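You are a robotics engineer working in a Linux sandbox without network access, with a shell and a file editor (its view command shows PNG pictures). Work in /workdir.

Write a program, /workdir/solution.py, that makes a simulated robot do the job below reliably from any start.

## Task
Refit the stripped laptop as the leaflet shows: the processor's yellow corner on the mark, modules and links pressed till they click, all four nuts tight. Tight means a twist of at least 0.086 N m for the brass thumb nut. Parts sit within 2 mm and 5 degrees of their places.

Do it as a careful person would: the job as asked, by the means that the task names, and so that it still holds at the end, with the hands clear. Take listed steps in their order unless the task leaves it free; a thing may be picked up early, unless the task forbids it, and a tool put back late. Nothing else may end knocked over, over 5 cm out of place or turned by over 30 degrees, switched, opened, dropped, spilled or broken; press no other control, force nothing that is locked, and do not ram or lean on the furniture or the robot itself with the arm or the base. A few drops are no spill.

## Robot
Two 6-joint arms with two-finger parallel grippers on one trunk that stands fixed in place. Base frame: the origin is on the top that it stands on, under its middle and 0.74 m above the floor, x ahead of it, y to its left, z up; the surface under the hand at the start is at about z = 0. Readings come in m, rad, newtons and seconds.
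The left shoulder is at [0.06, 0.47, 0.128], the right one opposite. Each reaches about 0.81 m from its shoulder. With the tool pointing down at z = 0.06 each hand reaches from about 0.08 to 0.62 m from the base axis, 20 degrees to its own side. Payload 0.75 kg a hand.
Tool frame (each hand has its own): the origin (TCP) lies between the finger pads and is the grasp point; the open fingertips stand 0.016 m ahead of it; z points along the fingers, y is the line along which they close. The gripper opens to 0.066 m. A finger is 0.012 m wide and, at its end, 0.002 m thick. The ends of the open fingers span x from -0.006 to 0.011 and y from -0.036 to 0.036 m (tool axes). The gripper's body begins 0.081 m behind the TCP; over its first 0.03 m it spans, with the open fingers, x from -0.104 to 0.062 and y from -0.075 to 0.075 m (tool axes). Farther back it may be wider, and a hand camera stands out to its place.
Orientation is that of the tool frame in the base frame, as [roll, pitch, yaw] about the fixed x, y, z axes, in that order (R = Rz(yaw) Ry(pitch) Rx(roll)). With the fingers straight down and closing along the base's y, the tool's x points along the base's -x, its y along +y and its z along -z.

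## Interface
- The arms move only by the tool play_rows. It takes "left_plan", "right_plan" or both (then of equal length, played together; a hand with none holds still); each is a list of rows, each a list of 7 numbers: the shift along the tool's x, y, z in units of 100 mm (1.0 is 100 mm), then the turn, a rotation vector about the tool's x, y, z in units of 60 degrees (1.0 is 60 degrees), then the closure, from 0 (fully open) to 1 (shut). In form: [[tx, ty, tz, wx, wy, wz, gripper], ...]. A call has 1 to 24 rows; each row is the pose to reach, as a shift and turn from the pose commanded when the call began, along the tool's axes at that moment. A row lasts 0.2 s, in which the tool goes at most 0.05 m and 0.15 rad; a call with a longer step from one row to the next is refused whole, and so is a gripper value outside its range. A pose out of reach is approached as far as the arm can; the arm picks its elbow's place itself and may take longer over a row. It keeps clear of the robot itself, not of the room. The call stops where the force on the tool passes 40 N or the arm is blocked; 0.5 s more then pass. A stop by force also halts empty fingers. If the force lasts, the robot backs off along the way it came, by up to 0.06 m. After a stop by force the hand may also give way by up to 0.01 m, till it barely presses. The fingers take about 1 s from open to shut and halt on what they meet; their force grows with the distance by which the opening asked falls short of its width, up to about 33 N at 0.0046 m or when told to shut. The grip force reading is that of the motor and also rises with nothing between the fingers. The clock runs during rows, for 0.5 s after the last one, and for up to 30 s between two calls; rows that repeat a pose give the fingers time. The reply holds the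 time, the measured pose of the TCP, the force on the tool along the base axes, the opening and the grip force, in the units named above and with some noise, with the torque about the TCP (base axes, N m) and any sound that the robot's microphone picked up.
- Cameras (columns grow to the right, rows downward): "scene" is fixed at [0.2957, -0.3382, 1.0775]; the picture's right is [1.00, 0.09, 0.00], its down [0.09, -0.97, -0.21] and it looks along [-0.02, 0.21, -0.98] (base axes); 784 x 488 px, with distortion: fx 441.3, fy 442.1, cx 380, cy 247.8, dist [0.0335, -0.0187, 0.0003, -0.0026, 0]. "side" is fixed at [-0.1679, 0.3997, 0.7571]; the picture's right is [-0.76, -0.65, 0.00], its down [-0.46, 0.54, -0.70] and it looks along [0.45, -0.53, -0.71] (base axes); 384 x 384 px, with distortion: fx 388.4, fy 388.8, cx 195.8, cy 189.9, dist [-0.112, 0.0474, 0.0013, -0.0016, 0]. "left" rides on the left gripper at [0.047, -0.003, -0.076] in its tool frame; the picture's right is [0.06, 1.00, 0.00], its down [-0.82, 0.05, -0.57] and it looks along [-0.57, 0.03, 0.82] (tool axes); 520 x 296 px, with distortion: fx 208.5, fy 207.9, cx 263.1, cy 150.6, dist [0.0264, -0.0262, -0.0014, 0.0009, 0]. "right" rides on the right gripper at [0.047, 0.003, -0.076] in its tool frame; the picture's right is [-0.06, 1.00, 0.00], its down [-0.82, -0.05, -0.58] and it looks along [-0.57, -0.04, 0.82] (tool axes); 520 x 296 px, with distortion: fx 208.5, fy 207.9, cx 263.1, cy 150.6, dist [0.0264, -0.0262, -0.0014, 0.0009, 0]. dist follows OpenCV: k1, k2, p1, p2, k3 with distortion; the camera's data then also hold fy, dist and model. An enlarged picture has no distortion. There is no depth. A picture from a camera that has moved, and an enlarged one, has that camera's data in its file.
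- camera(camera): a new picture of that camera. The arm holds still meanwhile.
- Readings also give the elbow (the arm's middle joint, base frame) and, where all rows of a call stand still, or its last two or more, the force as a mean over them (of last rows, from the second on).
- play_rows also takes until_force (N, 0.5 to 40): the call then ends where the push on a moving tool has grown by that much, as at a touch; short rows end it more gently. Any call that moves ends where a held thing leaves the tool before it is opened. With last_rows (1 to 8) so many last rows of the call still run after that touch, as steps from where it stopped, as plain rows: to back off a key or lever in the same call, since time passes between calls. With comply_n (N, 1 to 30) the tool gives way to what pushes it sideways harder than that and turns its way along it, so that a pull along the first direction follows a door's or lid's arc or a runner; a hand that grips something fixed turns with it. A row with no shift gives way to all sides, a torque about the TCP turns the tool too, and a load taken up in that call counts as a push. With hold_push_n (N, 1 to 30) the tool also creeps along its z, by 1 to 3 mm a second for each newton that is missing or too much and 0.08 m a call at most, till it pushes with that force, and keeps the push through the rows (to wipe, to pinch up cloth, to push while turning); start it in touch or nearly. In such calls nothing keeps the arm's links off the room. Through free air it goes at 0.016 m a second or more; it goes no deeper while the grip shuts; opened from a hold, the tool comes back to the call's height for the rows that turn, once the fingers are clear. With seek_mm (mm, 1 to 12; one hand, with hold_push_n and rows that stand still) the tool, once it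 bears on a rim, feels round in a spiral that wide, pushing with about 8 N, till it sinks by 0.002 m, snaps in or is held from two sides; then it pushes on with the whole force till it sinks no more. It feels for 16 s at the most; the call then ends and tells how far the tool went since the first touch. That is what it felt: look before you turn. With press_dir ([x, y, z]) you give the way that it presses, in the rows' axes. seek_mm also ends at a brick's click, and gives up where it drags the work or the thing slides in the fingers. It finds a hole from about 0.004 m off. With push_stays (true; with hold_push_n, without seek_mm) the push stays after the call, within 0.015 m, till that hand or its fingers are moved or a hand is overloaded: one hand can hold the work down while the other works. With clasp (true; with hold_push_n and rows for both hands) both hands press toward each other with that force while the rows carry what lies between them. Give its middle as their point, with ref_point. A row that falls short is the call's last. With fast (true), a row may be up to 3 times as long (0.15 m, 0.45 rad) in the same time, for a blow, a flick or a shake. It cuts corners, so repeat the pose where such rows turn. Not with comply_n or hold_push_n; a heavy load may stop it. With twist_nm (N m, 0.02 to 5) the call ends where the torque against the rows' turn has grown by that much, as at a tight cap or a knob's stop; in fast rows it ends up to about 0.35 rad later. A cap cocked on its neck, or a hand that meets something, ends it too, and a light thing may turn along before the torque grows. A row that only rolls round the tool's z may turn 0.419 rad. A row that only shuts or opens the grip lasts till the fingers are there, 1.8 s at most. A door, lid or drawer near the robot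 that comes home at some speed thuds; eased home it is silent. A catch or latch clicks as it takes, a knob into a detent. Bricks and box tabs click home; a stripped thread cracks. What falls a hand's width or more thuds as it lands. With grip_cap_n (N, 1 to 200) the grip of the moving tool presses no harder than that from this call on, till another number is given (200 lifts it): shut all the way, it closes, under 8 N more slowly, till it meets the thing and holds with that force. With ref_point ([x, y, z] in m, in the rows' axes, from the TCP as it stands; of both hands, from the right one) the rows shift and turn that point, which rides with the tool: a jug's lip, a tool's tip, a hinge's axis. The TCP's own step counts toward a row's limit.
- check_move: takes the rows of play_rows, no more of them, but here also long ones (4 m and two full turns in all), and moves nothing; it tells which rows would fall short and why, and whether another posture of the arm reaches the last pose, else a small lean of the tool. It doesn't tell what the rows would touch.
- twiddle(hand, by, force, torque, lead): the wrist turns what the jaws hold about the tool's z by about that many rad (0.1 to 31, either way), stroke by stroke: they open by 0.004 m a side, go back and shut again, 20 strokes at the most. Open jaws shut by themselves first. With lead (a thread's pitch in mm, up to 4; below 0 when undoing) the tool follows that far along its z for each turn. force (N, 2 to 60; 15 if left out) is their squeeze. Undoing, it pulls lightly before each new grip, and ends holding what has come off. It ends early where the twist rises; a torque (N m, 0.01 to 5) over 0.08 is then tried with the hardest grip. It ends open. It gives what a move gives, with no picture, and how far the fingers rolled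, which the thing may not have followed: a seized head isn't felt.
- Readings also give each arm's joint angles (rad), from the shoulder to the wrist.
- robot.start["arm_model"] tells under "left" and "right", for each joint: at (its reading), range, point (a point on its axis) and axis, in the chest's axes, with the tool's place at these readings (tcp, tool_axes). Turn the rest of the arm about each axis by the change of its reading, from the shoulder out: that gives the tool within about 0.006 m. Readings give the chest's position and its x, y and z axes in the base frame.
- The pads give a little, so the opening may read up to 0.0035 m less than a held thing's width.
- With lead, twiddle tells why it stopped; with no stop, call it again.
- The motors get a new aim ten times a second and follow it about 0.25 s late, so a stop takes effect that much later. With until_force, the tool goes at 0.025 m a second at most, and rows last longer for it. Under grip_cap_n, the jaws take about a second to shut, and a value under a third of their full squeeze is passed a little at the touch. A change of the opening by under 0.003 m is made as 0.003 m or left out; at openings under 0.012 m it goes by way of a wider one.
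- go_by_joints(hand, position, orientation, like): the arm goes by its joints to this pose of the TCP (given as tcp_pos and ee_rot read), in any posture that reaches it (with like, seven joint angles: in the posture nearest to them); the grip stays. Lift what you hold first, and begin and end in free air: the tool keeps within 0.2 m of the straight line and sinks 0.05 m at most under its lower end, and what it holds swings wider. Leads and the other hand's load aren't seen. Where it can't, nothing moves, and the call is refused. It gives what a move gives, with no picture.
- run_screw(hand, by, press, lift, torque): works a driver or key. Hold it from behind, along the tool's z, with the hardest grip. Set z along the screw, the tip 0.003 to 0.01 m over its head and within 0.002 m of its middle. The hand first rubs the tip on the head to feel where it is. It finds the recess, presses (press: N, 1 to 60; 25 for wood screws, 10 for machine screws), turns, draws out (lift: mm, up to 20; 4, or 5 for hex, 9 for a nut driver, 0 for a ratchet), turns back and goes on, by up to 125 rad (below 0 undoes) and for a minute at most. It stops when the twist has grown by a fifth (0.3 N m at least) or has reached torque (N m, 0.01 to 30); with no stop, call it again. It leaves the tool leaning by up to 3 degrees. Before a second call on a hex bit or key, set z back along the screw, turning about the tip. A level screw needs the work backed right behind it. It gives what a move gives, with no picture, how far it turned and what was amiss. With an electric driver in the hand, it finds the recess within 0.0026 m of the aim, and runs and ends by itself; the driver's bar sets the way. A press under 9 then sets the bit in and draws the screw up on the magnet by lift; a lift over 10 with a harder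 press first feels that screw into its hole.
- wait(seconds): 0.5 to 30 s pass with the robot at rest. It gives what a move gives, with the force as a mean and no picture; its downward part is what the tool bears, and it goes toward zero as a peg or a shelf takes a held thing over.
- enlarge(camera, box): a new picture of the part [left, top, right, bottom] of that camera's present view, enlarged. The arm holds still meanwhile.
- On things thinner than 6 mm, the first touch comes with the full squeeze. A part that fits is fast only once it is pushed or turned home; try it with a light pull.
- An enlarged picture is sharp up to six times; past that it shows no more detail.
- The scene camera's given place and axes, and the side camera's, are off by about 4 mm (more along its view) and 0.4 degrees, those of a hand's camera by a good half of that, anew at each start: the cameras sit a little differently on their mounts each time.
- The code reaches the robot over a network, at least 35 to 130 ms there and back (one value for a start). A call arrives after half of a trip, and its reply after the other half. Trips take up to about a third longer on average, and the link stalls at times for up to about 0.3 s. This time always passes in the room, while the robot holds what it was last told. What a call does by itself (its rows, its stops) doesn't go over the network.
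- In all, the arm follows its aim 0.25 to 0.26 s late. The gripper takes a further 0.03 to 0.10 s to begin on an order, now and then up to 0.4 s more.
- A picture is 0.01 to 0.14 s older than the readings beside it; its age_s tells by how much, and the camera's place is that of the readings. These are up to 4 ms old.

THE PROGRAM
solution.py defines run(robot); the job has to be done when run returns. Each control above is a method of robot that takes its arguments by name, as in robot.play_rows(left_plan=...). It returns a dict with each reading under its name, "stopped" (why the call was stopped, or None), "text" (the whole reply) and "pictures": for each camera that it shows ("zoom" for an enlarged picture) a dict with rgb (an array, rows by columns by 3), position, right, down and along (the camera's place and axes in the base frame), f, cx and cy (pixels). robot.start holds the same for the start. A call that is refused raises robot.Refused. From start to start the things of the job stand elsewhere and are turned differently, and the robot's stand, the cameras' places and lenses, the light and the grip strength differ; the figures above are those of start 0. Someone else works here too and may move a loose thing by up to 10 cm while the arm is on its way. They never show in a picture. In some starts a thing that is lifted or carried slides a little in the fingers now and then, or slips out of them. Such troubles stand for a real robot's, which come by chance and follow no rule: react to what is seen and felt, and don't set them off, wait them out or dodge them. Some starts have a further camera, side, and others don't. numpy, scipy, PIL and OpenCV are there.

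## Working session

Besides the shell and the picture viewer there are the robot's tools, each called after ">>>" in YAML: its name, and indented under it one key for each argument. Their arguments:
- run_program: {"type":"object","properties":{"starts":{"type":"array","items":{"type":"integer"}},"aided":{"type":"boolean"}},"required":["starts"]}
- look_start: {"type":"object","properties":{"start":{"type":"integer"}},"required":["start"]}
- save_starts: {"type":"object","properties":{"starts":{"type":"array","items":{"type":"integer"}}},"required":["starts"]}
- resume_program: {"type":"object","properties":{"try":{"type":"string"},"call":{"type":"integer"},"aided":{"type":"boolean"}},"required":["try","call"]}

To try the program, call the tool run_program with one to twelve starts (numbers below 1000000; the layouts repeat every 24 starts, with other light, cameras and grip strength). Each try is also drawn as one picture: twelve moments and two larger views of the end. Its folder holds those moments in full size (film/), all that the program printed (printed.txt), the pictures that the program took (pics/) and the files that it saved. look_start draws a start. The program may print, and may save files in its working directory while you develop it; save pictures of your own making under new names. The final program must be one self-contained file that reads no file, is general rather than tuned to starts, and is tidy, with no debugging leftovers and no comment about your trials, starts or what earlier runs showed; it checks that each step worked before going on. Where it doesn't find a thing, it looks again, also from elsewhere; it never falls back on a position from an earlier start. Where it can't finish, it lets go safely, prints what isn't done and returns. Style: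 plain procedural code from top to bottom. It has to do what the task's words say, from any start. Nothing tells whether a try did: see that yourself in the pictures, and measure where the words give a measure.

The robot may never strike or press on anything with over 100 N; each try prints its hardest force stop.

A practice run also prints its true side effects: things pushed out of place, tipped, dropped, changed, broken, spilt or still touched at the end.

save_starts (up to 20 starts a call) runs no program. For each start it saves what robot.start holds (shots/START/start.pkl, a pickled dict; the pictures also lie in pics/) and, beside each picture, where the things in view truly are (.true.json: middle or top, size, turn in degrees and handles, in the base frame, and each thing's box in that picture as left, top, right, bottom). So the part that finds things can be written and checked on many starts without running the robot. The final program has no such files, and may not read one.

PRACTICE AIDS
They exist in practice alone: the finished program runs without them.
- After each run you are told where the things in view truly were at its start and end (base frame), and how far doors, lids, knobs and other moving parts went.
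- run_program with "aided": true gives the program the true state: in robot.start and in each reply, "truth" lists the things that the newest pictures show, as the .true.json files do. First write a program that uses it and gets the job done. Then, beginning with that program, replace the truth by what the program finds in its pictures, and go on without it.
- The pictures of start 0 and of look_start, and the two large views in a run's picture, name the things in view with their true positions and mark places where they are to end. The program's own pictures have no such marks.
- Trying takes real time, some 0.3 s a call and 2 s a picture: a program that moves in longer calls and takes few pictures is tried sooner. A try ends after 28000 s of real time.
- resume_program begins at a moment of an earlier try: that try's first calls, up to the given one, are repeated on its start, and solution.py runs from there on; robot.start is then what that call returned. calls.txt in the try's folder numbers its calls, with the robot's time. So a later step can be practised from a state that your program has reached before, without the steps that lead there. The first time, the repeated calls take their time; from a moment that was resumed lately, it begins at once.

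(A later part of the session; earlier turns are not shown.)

```bash
cd /workdir && cat src/f_finding.py src/e_planning.py
```

```text
# ------------------------------------------------------------------ finding the laptop and the parts

SCENE_DOUBT = [0.02, 0.02, 0.008, 0.003, 0.003, 0.05]


def find_laptop(cell):
    """Find the laptop with the scene camera. Returns the overview, or None."""
    view, rest = enlarged(cell, "scene", cell["scene"]), pose([0.3, 0, 0], [0, 0, -np.pi / 2])
    guesses = likely_places(view, cell["bench"], rest, (0.15, 0.3), np.arange(-20, 21, 4) * DEG, 4, 110)
    found = [match([view], cell["bench"], guess, SCENE_DOUBT, 0.012) for guess, _ in guesses]
    cell["laptop"] = max(found, key=by_score, default=[rest])[0]
    whole = overview(cell)
    place, score = match([whole], cell["bench"], cell["laptop"], SCENE_DOUBT, 0.004)
    cell["laptop"] = pose([*place[:2, 3], 0], [0, 0, heading(place)])
    return whole if score > 0.25 else None


def survey_table(cell, view):
    """Set the scene camera's pose right by the laptop, and look for the missing parts in its overview."""
    place, score = max((match([view], cell["bench"], cell["laptop"], SCENE_DOUBT, reach) for reach in (0.004, 0.012)), key=by_score)
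    if score > 0.25:
        cell["scene"]["pose"] = view["pose"] = cell["laptop"] @ inverse(place) @ view["pose"]
    survey(cell, view, carry(cell["laptop"], [0, 0.015, 0.009]), (0.32, 0.53), 4)


def calibrate(cell, arm):
    """Learn the arm's errors from its fingertips and from views of the laptop in unlike postures."""
    views = []
    for u, v, turn, lean in [(150, 0, 1.5, 0), (100, -60, 1.5, 0), (40, -60, -0.75, 0.4), (150, -60, -0.75, 0.4),
                             (150, 60, -1.5, 0.4), (150, 60, -2.3, -0.35)]:
        spot = carry(cell["laptop"], [-u * MM * arm["side"], v * MM, 0.1])
        inward = np.arctan2(*(arm["shoulder"] - spot)[1::-1])
        tool = pose(spot, [0, 0, inward + turn * arm["side"]]) @ DOWN @ about(1, lean)
        if strain(cell, arm, tool) < np.inf and not travel(cell, arm, tool):
            if not views:
                tips = dict(look(cell, arm, both_fingers(true_tool(arm), arm["opening"] + 0.02)), blind=[])
                learn(arm, tips, fingertips(arm["opening"]))
            views.append(look(cell, arm))
            learn(arm, views[-1], cell["bench"], cell["laptop"])
    if len(views) < 3:
        return False
    arm["doubt"] = np.diag(ARM_DOUBT ** 2)
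    learn(arm, tips, fingertips(arm["opening"]))
    return sum(learn(arm, view, cell["bench"], cell["laptop"]) for view in views) > 2


def overlap(one, other):
    """Whether two sightings are of the same thing: the middle of one lies on the other."""
    for a, b in ((one, other), (other, one)):
        model = a["kind"]["model"]
        spot = (inverse(a["pose"]) @ b["pose"])[:2, 3]
        if (spot > 0.9 * model["low"][:2]).all() and (spot < 0.9 * model["high"][:2]).all():
            return True
    return False


def missing(cell, *names):
    known = [thing["kind"]["name"] for thing in cell["loose"] + cell["fitted"]]
    return any(known.count(name) < len(cell["kinds"][name]["seats"]) for name in names)


def resting(cell, heights, view, place):
    """A sighting's pose, slid along the line of sight till it rests on what is known to lie there."""
    toward = view["pose"][:3, 3] - place[:3, 3]
    line = place[:3, 3] + np.outer(np.linspace(0.04, 0, 41) - place[2, 3], toward / toward[2])
    return pose(line[np.argmin(clearance(cell, heights, line) > 0.5 * MM)], place[:3, :3])


def looks_like_brass(cell, thing):
    """Whether some known thing that is coloured much like a nut lies just where one seems to be."""
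    patch = thing["patch"]
    own = paint(patch, thing["kind"]["model"], thing["pose"]) >= 0
    known = [(cell["bench"], cell["laptop"])] + [(other["kind"]["model"], other["pose"]) for other in cell["loose"]]
    return any((own & (model["colours"][paint(patch, model, at)] @ [1, 0, -1] > 60)).sum() > 0.3 * own.sum() for model, at in known)


def adopt(cell, least):
    """Count the best sightings, down to the least score, among the loose things, as far as such things are missing.

    A sure one may lie on a thing of another sort, or where a closer look found nothing before."""
    for thing, score in sorted(cell["sightings"], key=lambda each: (each[0]["kind"]["name"] == "nut", -each[1])):
        name = thing["kind"]["name"]
        known = [other for other in cell["loose"] + cell["fitted"] + (cell["mirages"] if score < SURE else [])
                 if other["kind"]["name"].endswith(name.split()[-1])] + (cell["loose"] if score < SURE else [])
        if score > least and missing(cell, name) and not any(overlap(thing, other) for other in known):
            cell["loose"] += [] if name == "nut" and looks_like_brass(cell, thing) else [thing]


def survey(cell, view, around, reach, count):
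    """Look at so many places within reach of a point for each missing thing, but not at the pictures on the leaflet."""
    heights = relief(dict(cell, loose=[]))
    for kind in cell["kinds"].values():
        if missing(cell, kind["name"]):
            for place, score in sightings(view, kind, around, reach, count * (3 if kind["name"] == "nut" else 1)):
                rest = resting(cell, heights, view, place)
                if abs(rest[2, 3] - place[2, 3]) > 5 * MM:
                    place, score = max([(place, score), recognise([view], kind, rest, 0.005)], key=by_score)
                if room_behind(cell, np.linspace(place[:3, 3], view["pose"][:3, 3], 100)) > -0.005:
                    cell["sightings"].append(({"kind": kind, "pose": place, "patch": cropped(view, corners(kind["model"], place))}, score))
    adopt(cell, FAIR)


def survey_from_near(cell, spot):
    """Look for the missing things round a spot, with the hand's camera that best looks down on it."""
    point, ways = np.r_[spot[:2], 0.013], []
    for turn in np.arange(12) * np.pi / 6:
        for lean in (0, 0.3, -0.3, 0.6, -0.6):
            tool = pose(point, [0, 0, turn]) @ DOWN @ about(1, lean) @ pose([0.045, 0, -0.19])
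            ways += [(tool, strain(cell, arm, tool) + 4 * (lean - 0.25) ** 2, arm) for arm in cell["arms"]]
    tool, cost, arm = min(ways, key=by_score)
    if cost < np.inf:
        travel(cell, arm, tool)
        set_opening(cell, arm, WIDEST)
        survey(cell, look(cell, arm, point + disc(0, 0, 0.11) @ np.eye(2, 3)), point, 0.12, 2)


def search(cell, *names):
    """Look for the missing things of these names: under the hand that worked last, with the scene camera, and all over."""
    last, cell["sightings"] = true_tool(max(cell["arms"], key=lambda arm: arm["busy"]))[:3, 3], []
    if missing(cell, *names):
        survey_from_near(cell, last)
    for outward in PARKS:
        if missing(cell, *names):
            for arm in cell["arms"]:
                park(cell, arm, outward)
            survey_table(cell, overview(cell))
    spots = carry(cell["laptop"], [(0.15 * u, 0.15 * v, 0) for u in range(-3, 4) for v in (-1.5, -0.5, 0.5, 1.5)])
    for spot in sorted(spots, key=lambda spot: norm(spot - last)):
        if missing(cell, *names):
            survey_from_near(cell, spot)
    adopt(cell, LIKELY)
    if missing(cell, *names):
        cell["mirages"] = []


def loose_ones(cell, name, seat):
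    """The loose things of this name: first those that lie in the laptop, where they are in the way, then the nearest."""
    def remoteness(thing):
        outside = (np.abs(gap(cell["laptop"], thing["pose"])[:2]) > cell["bench"]["high"][:2]).any()
        return outside, norm(gap(thing["pose"], seat)[:3])

    return sorted((thing for thing in cell["loose"] if thing["kind"]["name"] == name), key=remoteness)


def forget(cell, thing):
    cell["loose"] = [other for other in cell["loose"] if other is not thing]


# ------------------------------------------------------------------ choosing how to hold things and where to go

LEANS = np.radians([0, 10, -10, 20, -20, 28, -28, 35, -35])
SAFE_HEIGHT, PARKS = 0.052, (0.02, -0.17)


def relief(cell, without=None):
    """The height in mm of all that is known to lie about, on a millimetre grid round the laptop."""
    standing = [(cell["mat"], cell["laptop"]), (cell["bench"], cell["laptop"])] + cell["rests"]
    standing += [(thing["kind"]["model"], thing["pose"]) for thing in cell["loose"] if thing is not without]
    tops = []
    for model, place in standing:
        points = carry(inverse(cell["laptop"]) @ place, model["walls"][:, 0]) / MM
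        tops += [points[first:last] for first, last in model["runs"]]
    heights = np.zeros((1500, 1500), np.uint8)
    for top in sorted(tops, key=lambda top: top[:, 2].max()):
        fill(heights, top[None, :, :2] + 750, round(top[:, 2].max()))
    return cv2.dilate(heights, np.ones((3, 3), np.uint8))


def clearance(cell, heights, points):
    """How far the points are above what lies under them."""
    points = carry(inverse(cell["laptop"]), points)
    column, row = np.clip(points[:, :2] / MM + 750.5, 0, 1499).astype(int).T
    return points[:, 2] - heights[row, column] * MM


def both_fingers(tool, opening):
    right = FINGERTIP + [0, opening / 2, 0]
    return carry(tool, np.r_[right, right * [1, -1, 1]])


def room_behind(cell, points):
    """How far the points are from the leaflet, which leans back behind the mat, and from the walls round the table."""
    u, v, z = carry(inverse(cell["laptop"]), points).T
    leaflet = np.maximum(0.87 * (0.218 + 0.57 * z - v), np.maximum(np.abs(u) - 0.255, z - 0.28))
    return min(leaflet.min(), 0.41 - v.max(), 0.62 - u.max())


def strain(cell, arm, tool):
    """How awkward a pose is for the arm: 0 at ease, and infinite where it cannot or must not go."""
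    q, body = readings_for(arm, tool), carry(tool, GRIPPER_BODY)
    margins = np.array([(q[2] - 0.62) / 0.45, (3.0 - q[2]) / 0.2, (1.17 - q[1]) / 0.08,
                        (76 * DEG + arm["side"] * q[0]) / (7 * DEG), (2.3 - abs(q[3])) / 0.8,
                        (q[4] - 0.35) / 0.4, (2.15 - q[4]) / 0.12, (2.9 - abs(q[5])) / 0.5,
                        (norm(tool[:2, 3] - arm["shoulder"][:2]) - 0.115) / 0.09,
                        (np.linalg.norm(body[:, :2], axis=1).min() - 0.04) / 0.04,
                        (room_behind(cell, body) - 0.008) / 0.02])
    return np.inf if margins.min() < 0 else float((np.maximum(1 - margins, 0) ** 2).sum())


def hold_for(pinch, flip, lean):
    """The tool's pose in the part's frame. A leaning finger has its lowest corner near the point of the grip."""
    u, v, tip, _, along_u, _ = pinch
    slant = np.clip(lean / (20 * DEG), -1, 1)
    tip += (5.1 - 4.1 * abs(slant)) * abs(np.sin(lean))
    facing = pose(np.array([u, v, tip]) * MM, [0, 0, flip + along_u * np.pi / 2])
    return facing @ DOWN @ about(1, lean) @ pose(np.array([4.1 * slant - 2.4, 0, -16]) * MM)


def roomiest(cell, heights, tool, width, spares):
    """The widest of the openings that lets the fingertips in as low as any, and how far they are from touching."""
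    openings = [min(width + spare * MM, WIDEST) for spare in spares]
    rooms = [min(clearance(cell, heights, both_fingers(tool, (each + width) / 2)).min(),
                 clearance(cell, heights, both_fingers(tool, each)).min(), 0.002) for each in openings]
    best = int(np.argmax(np.array(rooms) > max(rooms) - 0.3 * MM))
    return openings[best], rooms[best]


def cost_at(cell, arm, heights, place, hold, width):
    """What speaks against having the part at place in this hold, with the opening that suits there."""
    tool = place @ hold
    cost = strain(cell, arm, tool) + strain(cell, arm, raised(tool, 0.03))
    if cost == np.inf or clearance(cell, heights, carry(tool, GRIPPER_BODY[:-1])).min() < 0.008:
        return np.inf, WIDEST, 0.0
    opening, room = roomiest(cell, heights, tool, width, (16, 11, 7))
    return cost + 40 * max(0.0, width + 0.011 - opening), opening, room


def ways_to_take(cell, thing, place, heights):
    """Every hold in which a hand can take the thing from this place, the easiest first."""
    kind, ways = thing["kind"], []
    flips = np.arange(0, 360, 15 if kind["round"] else 180) * DEG
    for arm in cell["arms"]:
        for rank, pinch in enumerate(kind["grips"]):
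            for lean in LEANS:
                for flip in flips:
                    hold, width = hold_for(pinch, flip, lean), pinch[5] * MM
                    cost, opening, room = cost_at(cell, arm, heights, place, hold, width)
                    if cost < np.inf:
                        lift = np.clip(1.2 * MM - room, 0, (pinch[3] - pinch[2]) * MM)
                        cost += 0.3 * rank + 2 * lean ** 2 - 0.3 * lean + 150 * lift + 1000 * max(0.0, -room - lift)
                        ways.append({"arm": arm, "hold": raised(hold, lift), "width": width, "opening": opening,
                                     "lean": lean, "cost": cost + 0.15 * np.abs(readings_for(arm, place @ hold) - arm["q"]).max()})
    return sorted(ways, key=lambda way: way["cost"])


def best_goal(cell, way, goals, heights):
    """Of the (pose, cost) goals, the one that is best reached in this hold: its whole cost and its pose."""
    best = np.inf, None
    for goal, extra in goals:
        if extra < best[0]:
            cost, _, room = cost_at(cell, way["arm"], heights, goal, way["hold"], way["width"])
            cost += extra + 1500 * max(0.0, -room - 1.5 * MM)
            best = (cost, goal) if cost < best[0] else best
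    return best


def best_way(cell, thing, place, goals, heights, upright=False, checked=False):
    """The easiest way to bring the thing from place to one of the goals in one hold, or None."""
    best = {"cost": np.inf}
    ways = [way for way in ways_to_take(cell, thing, place, heights) if not upright or way["lean"] == 0]
    for way in ways[:40]:
        if way["cost"] < best["cost"]:
            cost, goal = best_goal(cell, way, goals, heights)
            if way["cost"] + cost < best["cost"] and (not checked or can_reach(cell, way["arm"], place @ way["hold"])):
                best = dict(way, cost=way["cost"] + cost, goal=goal)
    return best if best["cost"] < np.inf else None


def can_reach(cell, arm, tool):
    """Ask the robot whether the arm gets to this pose without meeting its own body."""
    way = [tool_at(arm, arm["q"])]
    for stage in (raised(tool, 0.06), tool):
        q = way_between(arm, joints_at(arm, way[-1]), readings_for(arm, stage))
        way += [tool_at(arm, q[k]) for k in np.linspace(0, len(q) - 1, 6).astype(int)[1:]]
    rows = [row_between(tool_at(arm, arm["q"] + arm["lead"]), each, arm["closure"]) for each in way[1:]]
    answer = cell["robot"].check_move(**{arm["hand"] + "_plan": rows})
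    short = "".join(str(why) for key, why in answer.items() if "fall short" in key)
    return not ("robot's body" in short and str(len(rows)) in short.split("(")[0])


def spun(kind, place):
    """The poses that are as good as place: for a round thing, any turn of it."""
    return [place @ about(2, turn) for turn in np.arange(0, 360, 20 if kind["round"] else 360) * DEG]


def landings(cell, thing, heights):
    """Places in the battery's bay, or on the battery once that is in, where the thing can be set down for a new hold."""
    kind, places = thing["kind"], []
    for u in (0, -35, 35, -65, 65):
        for turn in np.arange(0, 1 if kind["round"] and not thing.get("upside down") else 360, 45) * DEG:
            place = cell["laptop"] @ pose([u * MM, -70 * MM, 0], [0, 0, turn])
            under = -clearance(cell, heights, carry(place, kind["model"]["points"] * [1.3, 1.15, 0]))
            if np.ptp(under) < 0.5 * MM:
                places.append(raised(place, under.max()))
    return places


def head_of(cell, thing):
    """Where a nut's head points. One that is found on its side is taken to have tipped off the mat's nearest edge."""
    if not thing["kind"]["toppled"]:
        return -thing["pose"][:3, 2]
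    on_mat = gap(cell["laptop"], thing["pose"])[:3] - (cell["mat"]["high"] + cell["mat"]["low"]) / 2
    outward = cell["laptop"][:3, :2] @ (on_mat / (cell["mat"]["high"] - cell["mat"]["low"]))[:2] ** 5
    return thing["pose"][:3, 0] * np.copysign(1, thing["pose"][:3, 0] @ thing.get("head", outward))


def plan_tipping(cell, thing, heights):
    """How to tip a nut by leaning the hand: from its head onto its side, or from its side onto its foot.

    Where there is no room for the latter, the nut is first carried off and laid with its head away from the robot."""
    place, best = thing["pose"], {"cost": np.inf}
    head, spots = place[:3, :3].T @ head_of(cell, thing), landings(cell, thing, heights)
    middle, tips = (7.5 * MM, [(60 * DEG, True), (0, False)]) if thing["kind"]["toppled"] else (4.5 * MM, [(70 * DEG, False)])
    for way in ways_to_take(cell, thing, place, heights):
        for angle, stands in tips:
            tipped = pose([0, 0, 8.6 * MM], -np.sign(way["lean"]) * angle * way["hold"][:3, 1]) @ pose([0, 0, -middle])
            if way["cost"] > best["cost"] or abs(way["lean"]) < 0.45 * angle or (stands and tipped[2, :3] @ head < 0.5):
                continue
            goals = [(spot @ tipped, 0.0 if stands else 7 - 3 * (spot @ tipped)[0, :3] @ head) for spot in spots]
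            cost, goal = best_goal(cell, way, goals, heights)
            if way["cost"] + cost < best["cost"] and can_reach(cell, way["arm"], place @ way["hold"]):
                lying = goal[:3, :3] @ head
                after = {"kind": cell["kinds"]["nut" if stands else "toppled nut"], "head": lying,
                         "pose": pose((goal @ inverse(tipped))[:3, 3], [0, 0, np.arctan2(lying[1], lying[0])])}
                best = dict(way, cost=way["cost"] + cost, goal=goal, final=False, after=after)
    return best if best["cost"] < np.inf else None


def plan(cell, thing, seat):
    """How to take the thing: straight to its seat where one hold serves for both, else to a landing on the way."""
    kind, heights = thing["kind"], relief(cell, thing)
    if kind["toppled"] or thing.get("upside down"):
        return plan_tipping(cell, thing, heights)
    seats = [(each, 0.0) for each in spun(kind, seat)]
    direct = best_way(cell, thing, thing["pose"], seats, heights, kind["round"], True)
    if direct and direct["cost"] < 3.5:
        return dict(direct, final=True)
    stages = []
    for place in landings(cell, thing, heights):
        onward = best_way(cell, thing, place, seats, heights, kind["round"])
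        if onward:
            stages += [(each, onward["cost"] + 2.5) for each in spun(kind, place)]
    relay = best_way(cell, thing, thing["pose"], sorted(stages, key=by_score), heights, False, True)
    if direct and (not relay or direct["cost"] < relay["cost"]):
        return dict(direct, final=True)
    return relay and dict(relay, final=False)


def outline_of(arm, tool):
    """Points of the gripper and of what it holds."""
    held = [corners(arm["held"]["kind"]["model"], tool @ inverse(arm["hold"]))] if arm["held"] else []
    return np.vstack([carry(tool, GRIPPER_BODY), both_fingers(tool, arm["opening"])] + held)


def travel(cell, arm, tool):
    """Go to a pose over everything on the table, low, and clear of the leaflet. The other arm makes room."""
    for other in cell["arms"]:
        if other["adrift"] if other is arm else other["busy"]:
            park(cell, other)
    arm["busy"] = True
    here = true_tool(arm)
    if norm(gap(here, tool)[:3]) < 0.045 and norm((tool - here)[:2, 3]) < 0.022 and norm(gap(here, tool)[3:]) < 0.3:
        return move(cell, arm, tool, pace=0.015)
    routes = []
    for radius in (1.0, 0.44, 0.36):
        stops = [raised(end, max(0.0, SAFE_HEIGHT - outline_of(arm, end)[:, 2].min())) for end in (here, tool)]
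        for k, end in enumerate(stops[:]):
            out = np.r_[end[:2, 3] - arm["shoulder"][:2], 0]
            stops.insert(k + 1, pose(-out * max(0.0, 1 - radius / norm(out))) @ end)
        joints = [readings_for(arm, stop) for stop in stops]
        passed = [outline_of(arm, true_tool(arm, q)) for a, b in zip(joints, joints[1:]) for q in way_between(arm, a, b)[::3]]
        extra = max(0.0, SAFE_HEIGHT - np.vstack(passed)[:, 2].min())
        routes.append(([raised(stop, extra) for stop in stops], min(room_behind(cell, np.vstack(passed)), 0.015)))
        if routes[-1][1] >= 0.015:
            break
    stops = max(routes, key=by_score)[0]
    return move(cell, arm, *stops) or move(cell, arm, tool, pace=0.015)


def park(cell, arm, outward=PARKS[0]):
    """Put the arm aside, out of the scene camera's and the other arm's way, with its command set to its readings."""
    place = pose(arm["shoulder"] + [0.17, arm["side"] * outward, 0.12], [0, 0, np.arctan2(arm["side"] * outward, 0.17)])
    here = true_tool(arm)
    move(cell, arm, raised(here, max(0.0, 0.1 - here[2, 3])), place @ DOWN)
    arm["busy"] = outward < 0
    here = tool_at(arm, arm["q"])
    with suppress(cell["robot"].Refused):
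        take_readings(arm, cell["robot"].go_by_joints(hand=arm["hand"], position=here[:3, 3].tolist(),
                                                     orientation=Rotation.from_matrix(here[:3, :3]).as_euler("xyz").tolist()))
        arm.update(lead=np.zeros(6), adrift=False)
```

```bash
cd /workdir && cat src/c_arm.py src/d_seeing.py
```

```text
# ------------------------------------------------------------------ the arms

HANDS = ("left", "right")
UPPER_ARM, FOREARM, HAND, WIDEST = (0.0595, 0, 0.3), 0.3, 0.1998, 0.066
DOWN, TIP = pose(turn=np.diag([-1.0, 1.0, -1.0])), pose([0, 0, 0.016])
STIFFNESS = np.array([43, 265, 227, 10, 37, 10.0])
# What may be amiss in an arm's readings: its six joints' zeros, its camera's mount, its stand and its fingers' seat.
ARM_DOUBT = np.r_[0.012, 0.02, 0.02, [0.05] * 3, [3 * MM] * 3, [0.005] * 3, [6 * MM] * 2, 2 * MM, 0.002, 0.002, 0.008,
                  1.2 * MM, 0.6 * MM, 0.5 * MM]
ARM_DRIFT = np.r_[[0.0003] * 3, [0.0006] * 3, [0] * 6, 0.25 * MM, 0.25 * MM, 0.1 * MM, 0, 0, 0.0005, 0, 0, 0]
NUDGE = np.r_[[0] * 12, 7 * MM, 7 * MM, 0, 0, 0, 0.02, 0, 0, 0]
VIEW_DOUBT = np.r_[0.12 * MM, 0.12 * MM, 0.35 * MM, 0.003, 0.003, 0.001]


def about(axis, angle):
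    return pose(turn=np.eye(3)[axis] * angle)


def raised(place, height):
    return pose([0, 0, height]) @ place


def tool_at(arm, q):
    elbow = pose(arm["shoulder"]) @ about(2, q[0]) @ about(1, q[1]) @ pose(UPPER_ARM) @ about(1, q[2])
    return elbow @ pose([0, 0, FOREARM], [0, 0, q[3]]) @ about(1, q[4]) @ pose([0, 0, HAND], [0, 0, q[5]])


def joints_at(arm, tool):
    """The joint angles, elbow up, for a pose of the tool; the arm is stretched toward a pose out of reach."""
    wrist = tool[:3, 3] - HAND * tool[:3, 2] - arm["shoulder"]
    upper, kink = norm(UPPER_ARM), np.arctan2(UPPER_ARM[0], UPPER_ARM[2])
    bend = np.arccos(np.clip((wrist @ wrist - upper ** 2 - FOREARM ** 2) / (2 * upper * FOREARM), -1, 1))
    waist = np.arctan2(wrist[1], wrist[0])
    lift = np.arctan2(norm(wrist[:2]), wrist[2]) - np.arctan2(FOREARM * np.sin(bend), upper + FOREARM * np.cos(bend))
    rest = (about(2, waist) @ about(1, lift + bend))[:3, :3].T @ tool[:3, :3]
    return np.array([waist, lift - kink, bend + kink, np.arctan2(rest[1, 2], rest[0, 2]),
                     np.arccos(np.clip(rest[2, 2], -1, 1)), np.arctan2(rest[2, 1], -rest[2, 0])])


def true_tool(arm, q=None, errors=None):
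    """Where the tool truly is at these readings of the joints."""
    errors = arm["errors"] if errors is None else errors
    return pose(errors[12:15], errors[15:18]) @ tool_at(arm, (arm["q"] if q is None else q) + errors[:6]) @ pose(errors[18:])


def mount(arm, errors):
    return pose(errors[6:9], errors[9:12]) @ arm["eye"]


def readings_for(arm, tool):
    """The readings of the joints at which the tool truly has this pose."""
    errors = arm["errors"]
    return joints_at(arm, inverse(pose(errors[12:15], errors[15:18])) @ tool @ pose(-errors[18:])) - errors[:6]


def read_tool(reply, hand):
    return pose(reply[hand + "_tcp_pos"], Rotation.from_euler("xyz", reply[hand + "_ee_rot"]).as_matrix())


def new_arm(start, hand):
    arm = {"hand": hand, "side": 1 if hand == "left" else -1, "closure": 0.0, "held": None, "busy": True,
           "lead": np.zeros(6), "adrift": False,
           "shoulder": np.add(start["chest position"], start["arm_model"][hand]["point"][1]),
           "eye": inverse(read_tool(start, hand)) @ as_view(start["pictures"][hand])["pose"],
           "lens": as_view(start["pictures"][hand]), "errors": np.r_[[0] * 18, 1.4 * MM, 0, 0], "doubt": np.diag(ARM_DOUBT ** 2)}
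    take_readings(arm, start)
    return arm


def take_readings(arm, reply):
    hand = arm["hand"]
    arm["q"] = joints_at(arm, read_tool(reply, hand))
    arm["opening"] = reply[hand + "_opening"]
    arm["force"] = np.array(reply.get(hand + "_mean force", reply[hand + "_force"]))
    arm["twist"] = reply[hand + "_moment"][2]


def friction_leads(arm, q):
    """By how much each joint's command leads the joint while it turns backward, and forward."""
    tool = tool_at(arm, q)
    wrist, tip = [norm(carry(tool, [0, 0, -back])[:2] - arm["shoulder"][:2]) for back in (HAND, 0)]
    sag = np.array([0, 2 - 47 * wrist, -8.5, 0, 1 - 69 * (tip - wrist), 0])
    friction = np.array([2.6, 29 * wrist, 7, 3, 4, 3])
    return 0.001 * (sag - friction), 0.001 * (sag + friction)


def leads_toward(arm, start, goal, lead):
    """The leads for going from start to goal: by their friction for the joints that turn, else as they are."""
    backward, forward = friction_leads(arm, goal)
    return np.where(np.abs(goal - start) > 0.004, np.where(goal > start, forward, backward), lead)


def levers(arm):
    """How the fingertips shift and turn, in the base's axes, with each joint."""
    tool = true_tool(arm)
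    steps = [gap(tool @ TIP, true_tool(arm, arm["q"] + step) @ TIP) for step in 1e-4 * np.eye(6)]
    return np.kron(np.eye(2), tool[:3, :3]) @ np.transpose(steps) / 1e-4


def row_between(start, goal, closure):
    return [*(gap(start, goal) / np.repeat([0.1, np.pi / 3], 3)).tolist(), closure]


def play(cell, arm, aims, **options):
    """Play rows through the given commands (joint angles). Returns why they were stopped, or None."""
    way = [arm["q"] + arm["lead"]]
    for aim in aims:
        step = gap(tool_at(arm, way[-1]), tool_at(arm, aim))
        rows = max(norm(step[:3]) / 0.048, norm(step[3:]) / 0.146)
        way += list(np.linspace(way[-1], aim, int(1.4 * rows) + 2 if rows > 1 else 2)[1:])
    for first in range(1, len(way), 24):
        chunk, commanded = way[first:first + 24], tool_at(arm, way[first - 1])
        rows = [row_between(commanded, tool_at(arm, aim), arm["closure"]) for aim in chunk]
        reply = cell["robot"].play_rows(**{arm["hand"] + "_plan": rows}, **options)
        take_readings(arm, reply)
        cell["heard"] += [reply["heard"]] if "heard" in reply else []
        short = [key for key in reply if "out of reach" in key]
        arm["lead"] = chunk[-1] - arm["q"]
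        if "left the tool" in str(reply["stopped"]):
            arm["held"] = None
        if reply["stopped"] or short:
            arm.update(lead=np.mean(friction_leads(arm, arm["q"]), axis=0), adrift=True)
            return reply["stopped"] or short[0]
    return None


def way_between(arm, start, goal):
    """Joint angles along a way on which the tool swings round the shoulder at an even radius and height."""
    ends = [tool_at(arm, q) for q in (start, goal)]
    first, last = [(end[0, 3] - arm["shoulder"][0]) + 1j * (end[1, 3] - arm["shoulder"][1]) for end in ends]
    count = int(max(norm(ends[1][:3, 3] - ends[0][:3, 3]) / 0.006, np.abs(goal - start).max() / 0.025)) + 1
    way = []
    for share in np.arange(1, count) / count:
        tool = tool_at(arm, start + share * (goal - start))
        spot = (abs(first) + share * (abs(last) - abs(first))) * np.exp(1j * (np.angle(first) + share * np.angle(last / first)))
        tool[:3, 3] = [*(arm["shoulder"][:2] + [spot.real, spot.imag]), (1 - share) * ends[0][2, 3] + share * ends[1][2, 3]]
        way.append(joints_at(arm, tool))
    return way + [goal]


def move(cell, arm, *tools, pace=0.045):
    """Move the tool through true poses, at most pace a row, with each joint's command ahead of it by its friction."""
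    way = [arm["q"]]
    for tool in tools:
        way += way_between(arm, way[-1], readings_for(arm, tool))
    lead, anchor, aims, pending = arm["lead"], arm["q"], [], None
    last = tool_at(arm, anchor + lead)
    for q in way[1:]:
        lead, anchor = leads_toward(arm, anchor, q, lead), np.where(np.abs(q - anchor) > 0.004, q, anchor)
        step = gap(last, tool_at(arm, q + lead))
        if pending is not None and (norm(step[:3]) > pace or norm(step[3:]) > 0.14):
            aims.append(pending)
            last = tool_at(arm, pending)
        pending = q + lead
    return play(cell, arm, aims + [pending])


def miss(arm, target):
    """How far the fingertips are from where target has them."""
    return (true_tool(arm) @ TIP - target @ TIP)[:3, 3]


def steer(cell, arm, target, aside):
    """Come straight down to target in even steps, learning from each how far the commands must lead.

    Comes again from above till the fingertips end within aside of their line. Returns whether they do."""
    for attempt, slack in enumerate(aside * np.array([1, 1, 1.3, 2])):
        off = miss(arm, target)
        on_line = readings_for(arm, raised(target, off[2]))
        if norm(off[:2]) > 2.5 * MM or off[2] < 7 * MM or np.abs(on_line - arm["q"]).max() > 0.012:
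            move(cell, arm, raised(target, max(off[2], 11 * MM)), pace=0.01)
        top, forces = max(miss(arm, target)[2], 0), []
        if not attempt:
            arm["bias"] = leads_toward(arm, readings_for(arm, raised(target, top)), readings_for(arm, target), arm["lead"])
        arm["unloaded"], heights = 2.0, np.linspace(top, 0, int(top / 0.003) + 2)[1:]
        for step, height in enumerate([*heights, 0, 0, 0]):
            if step >= len(heights) and miss(arm, target)[2] < 2 * MM:
                break
            if play(cell, arm, [readings_for(arm, raised(target, height)) + arm["bias"]]) or arm["force"][2] > 9:
                return False
            arm["bias"] = arm["bias"] + max(0.45, 1 / (step + 1.5)) * (arm["lead"] - arm["bias"])
            forces.append(arm["force"][2])
        arm["unloaded"] = max(np.median(forces), 1.5)
        if norm(miss(arm, target)[:2]) < slack:
            return True
    return False


def lower(cell, arm, target, beyond):
    """Go on down from where steer has led, till something bears the hand or it is by beyond under target."""
    height = (true_tool(arm, arm["q"] + arm["lead"] - arm["bias"]) @ TIP - target @ TIP)[2, 3]
    for _ in range(14):
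        way_left = miss(arm, target)[2] + beyond
        height -= min(way_left, 2.5 * MM)
        if (way_left < 0.8 * MM or arm["force"][2] > arm["unloaded"] + 3.5
                or play(cell, arm, [readings_for(arm, raised(target, height)) + arm["bias"]])):
            break


def push(cell, arm, force):
    """Push straight down by so many newtons more, on something that the hand already touches."""
    return play(cell, arm, [arm["q"] + arm["lead"] - share * force * levers(arm)[2] / STIFFNESS for share in (0.5, 1)])


def relax(cell, arm):
    """Take all push off the hand, where it is."""
    return play(cell, arm, [arm["q"] + np.mean(friction_leads(arm, arm["q"]), axis=0)] * 2)


def set_opening(cell, arm, opening):
    arm["closure"] = float(np.clip((WIDEST - opening) / WIDEST, 0, 1))
    return play(cell, arm, [arm["q"] + arm["lead"]] * 3)


# ------------------------------------------------------------------ looking

SURE, FAIR, LIKELY = 0.6, 0.52, 0.35


def enlarged(cell, camera, lens, points=None):
    """A new picture without distortion: the camera's whole view, or the part of it that holds these points."""
    size = np.array(lens["rgb"].shape[1::-1])
    spots = np.array([[0, 0], size]) if points is None else np.clip(project(lens, points), 0, size)
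    half = size / 2 * np.clip((np.ptp(spots, axis=0) / size).max(), 1 / 6, 1)
    middle = np.clip((spots.min(axis=0) + spots.max(axis=0)) / 2, half, size - half)
    frame = np.r_[middle - half, middle + half].round().astype(int).tolist()
    return as_view(cell["robot"].enlarge(camera=camera, box=frame)["pictures"]["zoom"])


def camera_at(arm, q, errors):
    return true_tool(arm, q, errors) @ mount(arm, errors)


def look(cell, arm, points=None):
    """A picture of the hand's camera, with its true pose and with what the fingers hide."""
    view = enlarged(cell, arm["hand"], dict(arm["lens"], pose=camera_at(arm, arm["q"], arm["errors"])), points)
    view["q"] = joints_at(arm, view["pose"] @ inverse(arm["eye"]))
    view["pose"] = camera_at(arm, view["q"], arm["errors"])
    view["blind"] = [carry(inverse(mount(arm, arm["errors"])), (bulk + [0, arm["opening"] / 2, 0]) * [1, side, 1])
                     for bulk in FINGER_BULK for side in (-1, 1)]
    return view


def corners(model, place, margin=0.0):
    low, high = model["low"] - margin, model["high"] + margin
    return carry(place, [(x, y, z) for x in (low[0], high[0]) for y in (low[1], high[1]) for z in (low[2], high[2])])


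def cropped(view, points):
    size = np.array(view["rgb"].shape[1::-1])
    spots = project(view, points)
    first = np.clip(spots.min(axis=0), 0, size - 24).astype(int)
    last = np.clip(spots.max(axis=0), first + 24, size).astype(int)
    return dict(view, rgb=view["rgb"][first[1]:last[1], first[0]:last[0]], centre=view["centre"] - first)


def learn(arm, view, model, place=None, covers=()):
    """Fit a model whose place is known (the tool's, if none is given), and lay what differs to the arm's errors.

    A fit well off the expected place counts only where it is clearly better: then the laptop has been nudged."""
    def seen(errors):
        return inverse(camera_at(arm, view["q"], errors)) @ (true_tool(arm, view["q"], errors) if place is None else place)

    def attempt(guess, search, nudge):
        unsure = arm["doubt"] + np.diag(ARM_DRIFT ** 2 + (nudge * NUDGE) ** 2)
        doubt = slope @ unsure @ slope.T + lever @ np.diag(VIEW_DOUBT ** 2) @ lever.T
        found, share, knowledge = fit([view], model, guess, doubt, search, covers, prior)
        return found, share - 0.07 * bool(nudge), 0.2 * knowledge, unsure, doubt

    expected = seen(arm["errors"])
    slope = np.transpose([gap(expected, seen(arm["errors"] + step)) for step in 1e-5 * np.eye(len(ARM_DOUBT))]) / 1e-5
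    view["pose"] = camera_at(arm, view["q"], arm["errors"])
    prior = view["pose"] @ expected
    tip = inverse(prior) @ true_tool(arm, view["q"]) @ TIP
    lever = np.transpose([gap(np.eye(4), tip @ pose(step[:3], step[3:]) @ inverse(tip)) for step in 1e-5 * np.eye(6)]) / 1e-5
    spread = np.sqrt(np.trace((slope @ arm["doubt"] @ slope.T)[:2, :2]))
    best = attempt(prior, np.clip(4 * spread, 0.002, 0.016), 0)
    for shift in sorted(((u, v, 0) for u in range(-2, 3) for v in range(-2, 3)), key=norm)[:21]:
        if best[1] < 0.5:
            best = max(best, attempt(prior @ pose(0.014 * np.array(shift)), 0.012, 3), key=by_score)
    sideways = [(2.7 * MM, 0, 0), (-2.7 * MM, 0, 0), (0, 2.7 * MM, 0), (0, -2.7 * MM, 0)]
    best = max([best] + [attempt(best[0] @ pose(shift), 0.002, 1) for shift in sideways], key=by_score)
    found, share, knowledge, unsure, doubt = best
    if share < 0.4:
        return False
    gain = unsure @ slope.T
    arm["errors"] = arm["errors"] + gain @ np.linalg.solve(doubt, gap(prior, found))
    unsure = unsure - gain @ knowledge @ np.linalg.solve(np.eye(6) + doubt @ knowledge, gain.T)
    arm["doubt"] = (unsure + unsure.T) / 2
    view["pose"] = camera_at(arm, view["q"], arm["errors"])
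    return True


def discord(view, model, place, covers):
    """How unlike the model's colours are those that the view shows on its upper faces."""
    faces = paint(view, model, place)
    faces[hidden_pixels(view, covers)] = -1
    kernel = np.ones((3, 3), np.uint8)
    faces[cv2.erode(faces, kernel) != cv2.dilate(faces, kernel)] = -1
    offs, weights = [], []
    for face, area in zip(*np.unique(faces[(faces >= 0) & (faces % 2 == 0)], return_counts=True)):
        off = tints(np.median(view["rgb"][faces == face], axis=0)) - tints(model["colours"][face])
        offs.append(off * [0.6, 0.6, 0.2] if model["shiny"][face] else off)
        weights.append(area ** 0.25)
    if not offs:
        return 1.0
    offs = np.array(offs)
    offs[:, 2] -= np.clip(np.average(offs[:, 2], weights=weights), -0.2, 0.2)
    return float(np.average(np.minimum(np.linalg.norm(offs, axis=1), 1), weights=weights))


def match(views, model, guess, doubt, search, covers=(), prior=None):
    """The fitted pose, and a score that is near 1 where edges and colours suit."""
    views = [cropped(view, corners(model, guess, 1.5 * search + 5 * MM)) for view in views]
    model = model["as seen"](views[-1], guess) if "as seen" in model else model
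    place, share, _ = fit(views, model, guess, doubt, search, covers, prior)
    return place, share - 0.7 * discord(views[-1], model, place, covers)


def by_score(found):
    return found[1]


def levelled(place):
    return pose(place[:3, 3], [0, 0, heading(place)])


def recognise(views, kind, guess, search, covers=()):
    """The likeliest pose near guess of a thing that may lie aslant, or turned so that it looks much the same."""
    def attempt(place, reach, tilt):
        found, score = match(views, kind["model"], place, [reach, reach, 0.006, tilt, tilt, 0.15], reach, covers)
        return found, score - 0.4 * tilt

    def turned(place, tilt):
        return [attempt(place @ pose(kind["pivot"], [0, 0, turn]) @ pose(-kind["pivot"]), 0.003, tilt) for turn in kind["alike"]]

    flat = attempt(levelled(guess), search, 0.005)
    best = max([flat] + turned(flat[0], 0.005), key=by_score)
    if kind["toppled"]:
        return max([best, attempt(best[0], 0.003, 0.005)], key=by_score)
    middle = (kind["model"]["low"] + kind["model"]["high"]) / 2
    tilts = [(0, 0)] + [(0.22, 0), (-0.22, 0), (0, 0.22), (0, -0.22)] * int(best[1] < SURE)
    aslant = max([attempt(guess, search, 0.15)]
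                 + [attempt(best[0] @ pose(middle, [a, b, 0]) @ pose(-middle), search, 0.15) for a, b in tilts], key=by_score)
    return best if best[1] > aslant[1] else max([aslant] + turned(aslant[0], 0.15), key=by_score)


def sightings(view, kind, around, reach, count):
    """Where within reach of a point the view seems to show things of this kind, with a score for each."""
    model, places = kind["model"], []
    turns = np.arange(0, 1 if kind["round"] else 360, 10) * DEG
    span = norm(model["high"] - model["low"])
    for rough, _ in likely_places(view, model, pose(around), reach, turns[::2], 2 * count + 4, 14 + 90 * span):
        nearby = cropped(view, corners(model, rough, 0.7 * span))
        places += likely_places(nearby, model, pose(rough[:3, 3]), 0.15 * span, turns, 1, 45)
    return [recognise([view], kind, place, 0.005) for place, _ in sorted(places, key=by_score)[::-1][:count]]


def overview(cell):
    """The scene camera's picture of the work place, put together from enlarged pieces."""
    lens, times = cell["scene"], 3
    size = np.array(lens["rgb"].shape[1::-1])
    whole = dict(lens, f=lens["f"] * times, centre=(lens["centre"] + 0.5) * times - 0.5,
                 rgb=np.zeros((*size[::-1] * times, 3), np.float32))
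    area = np.stack(np.meshgrid(np.linspace(-0.53, 0.53, 40), np.linspace(-0.3, 0.33, 30), [0.0]), axis=-1)
    spots = np.clip(project(lens, carry(cell["laptop"], area.reshape(-1, 3))), 0, size - 1)
    step = size / times - 12
    first = spots.min(axis=0)
    for piece in np.unique((spots - first) // step, axis=0):
        corner = np.clip(first + piece * step - 6, 0, size - size / times)
        frame = np.r_[corner, corner + size / times].astype(int).tolist()
        view = as_view(cell["robot"].enlarge(camera="scene", box=frame)["pictures"]["zoom"])
        scale = whole["f"] / view["f"]
        cv2.warpAffine(view["rgb"], np.c_[scale * np.eye(2), whole["centre"] - scale * view["centre"]],
                       tuple(size * times), whole["rgb"], cv2.INTER_LINEAR, cv2.BORDER_TRANSPARENT)
    return whole
```

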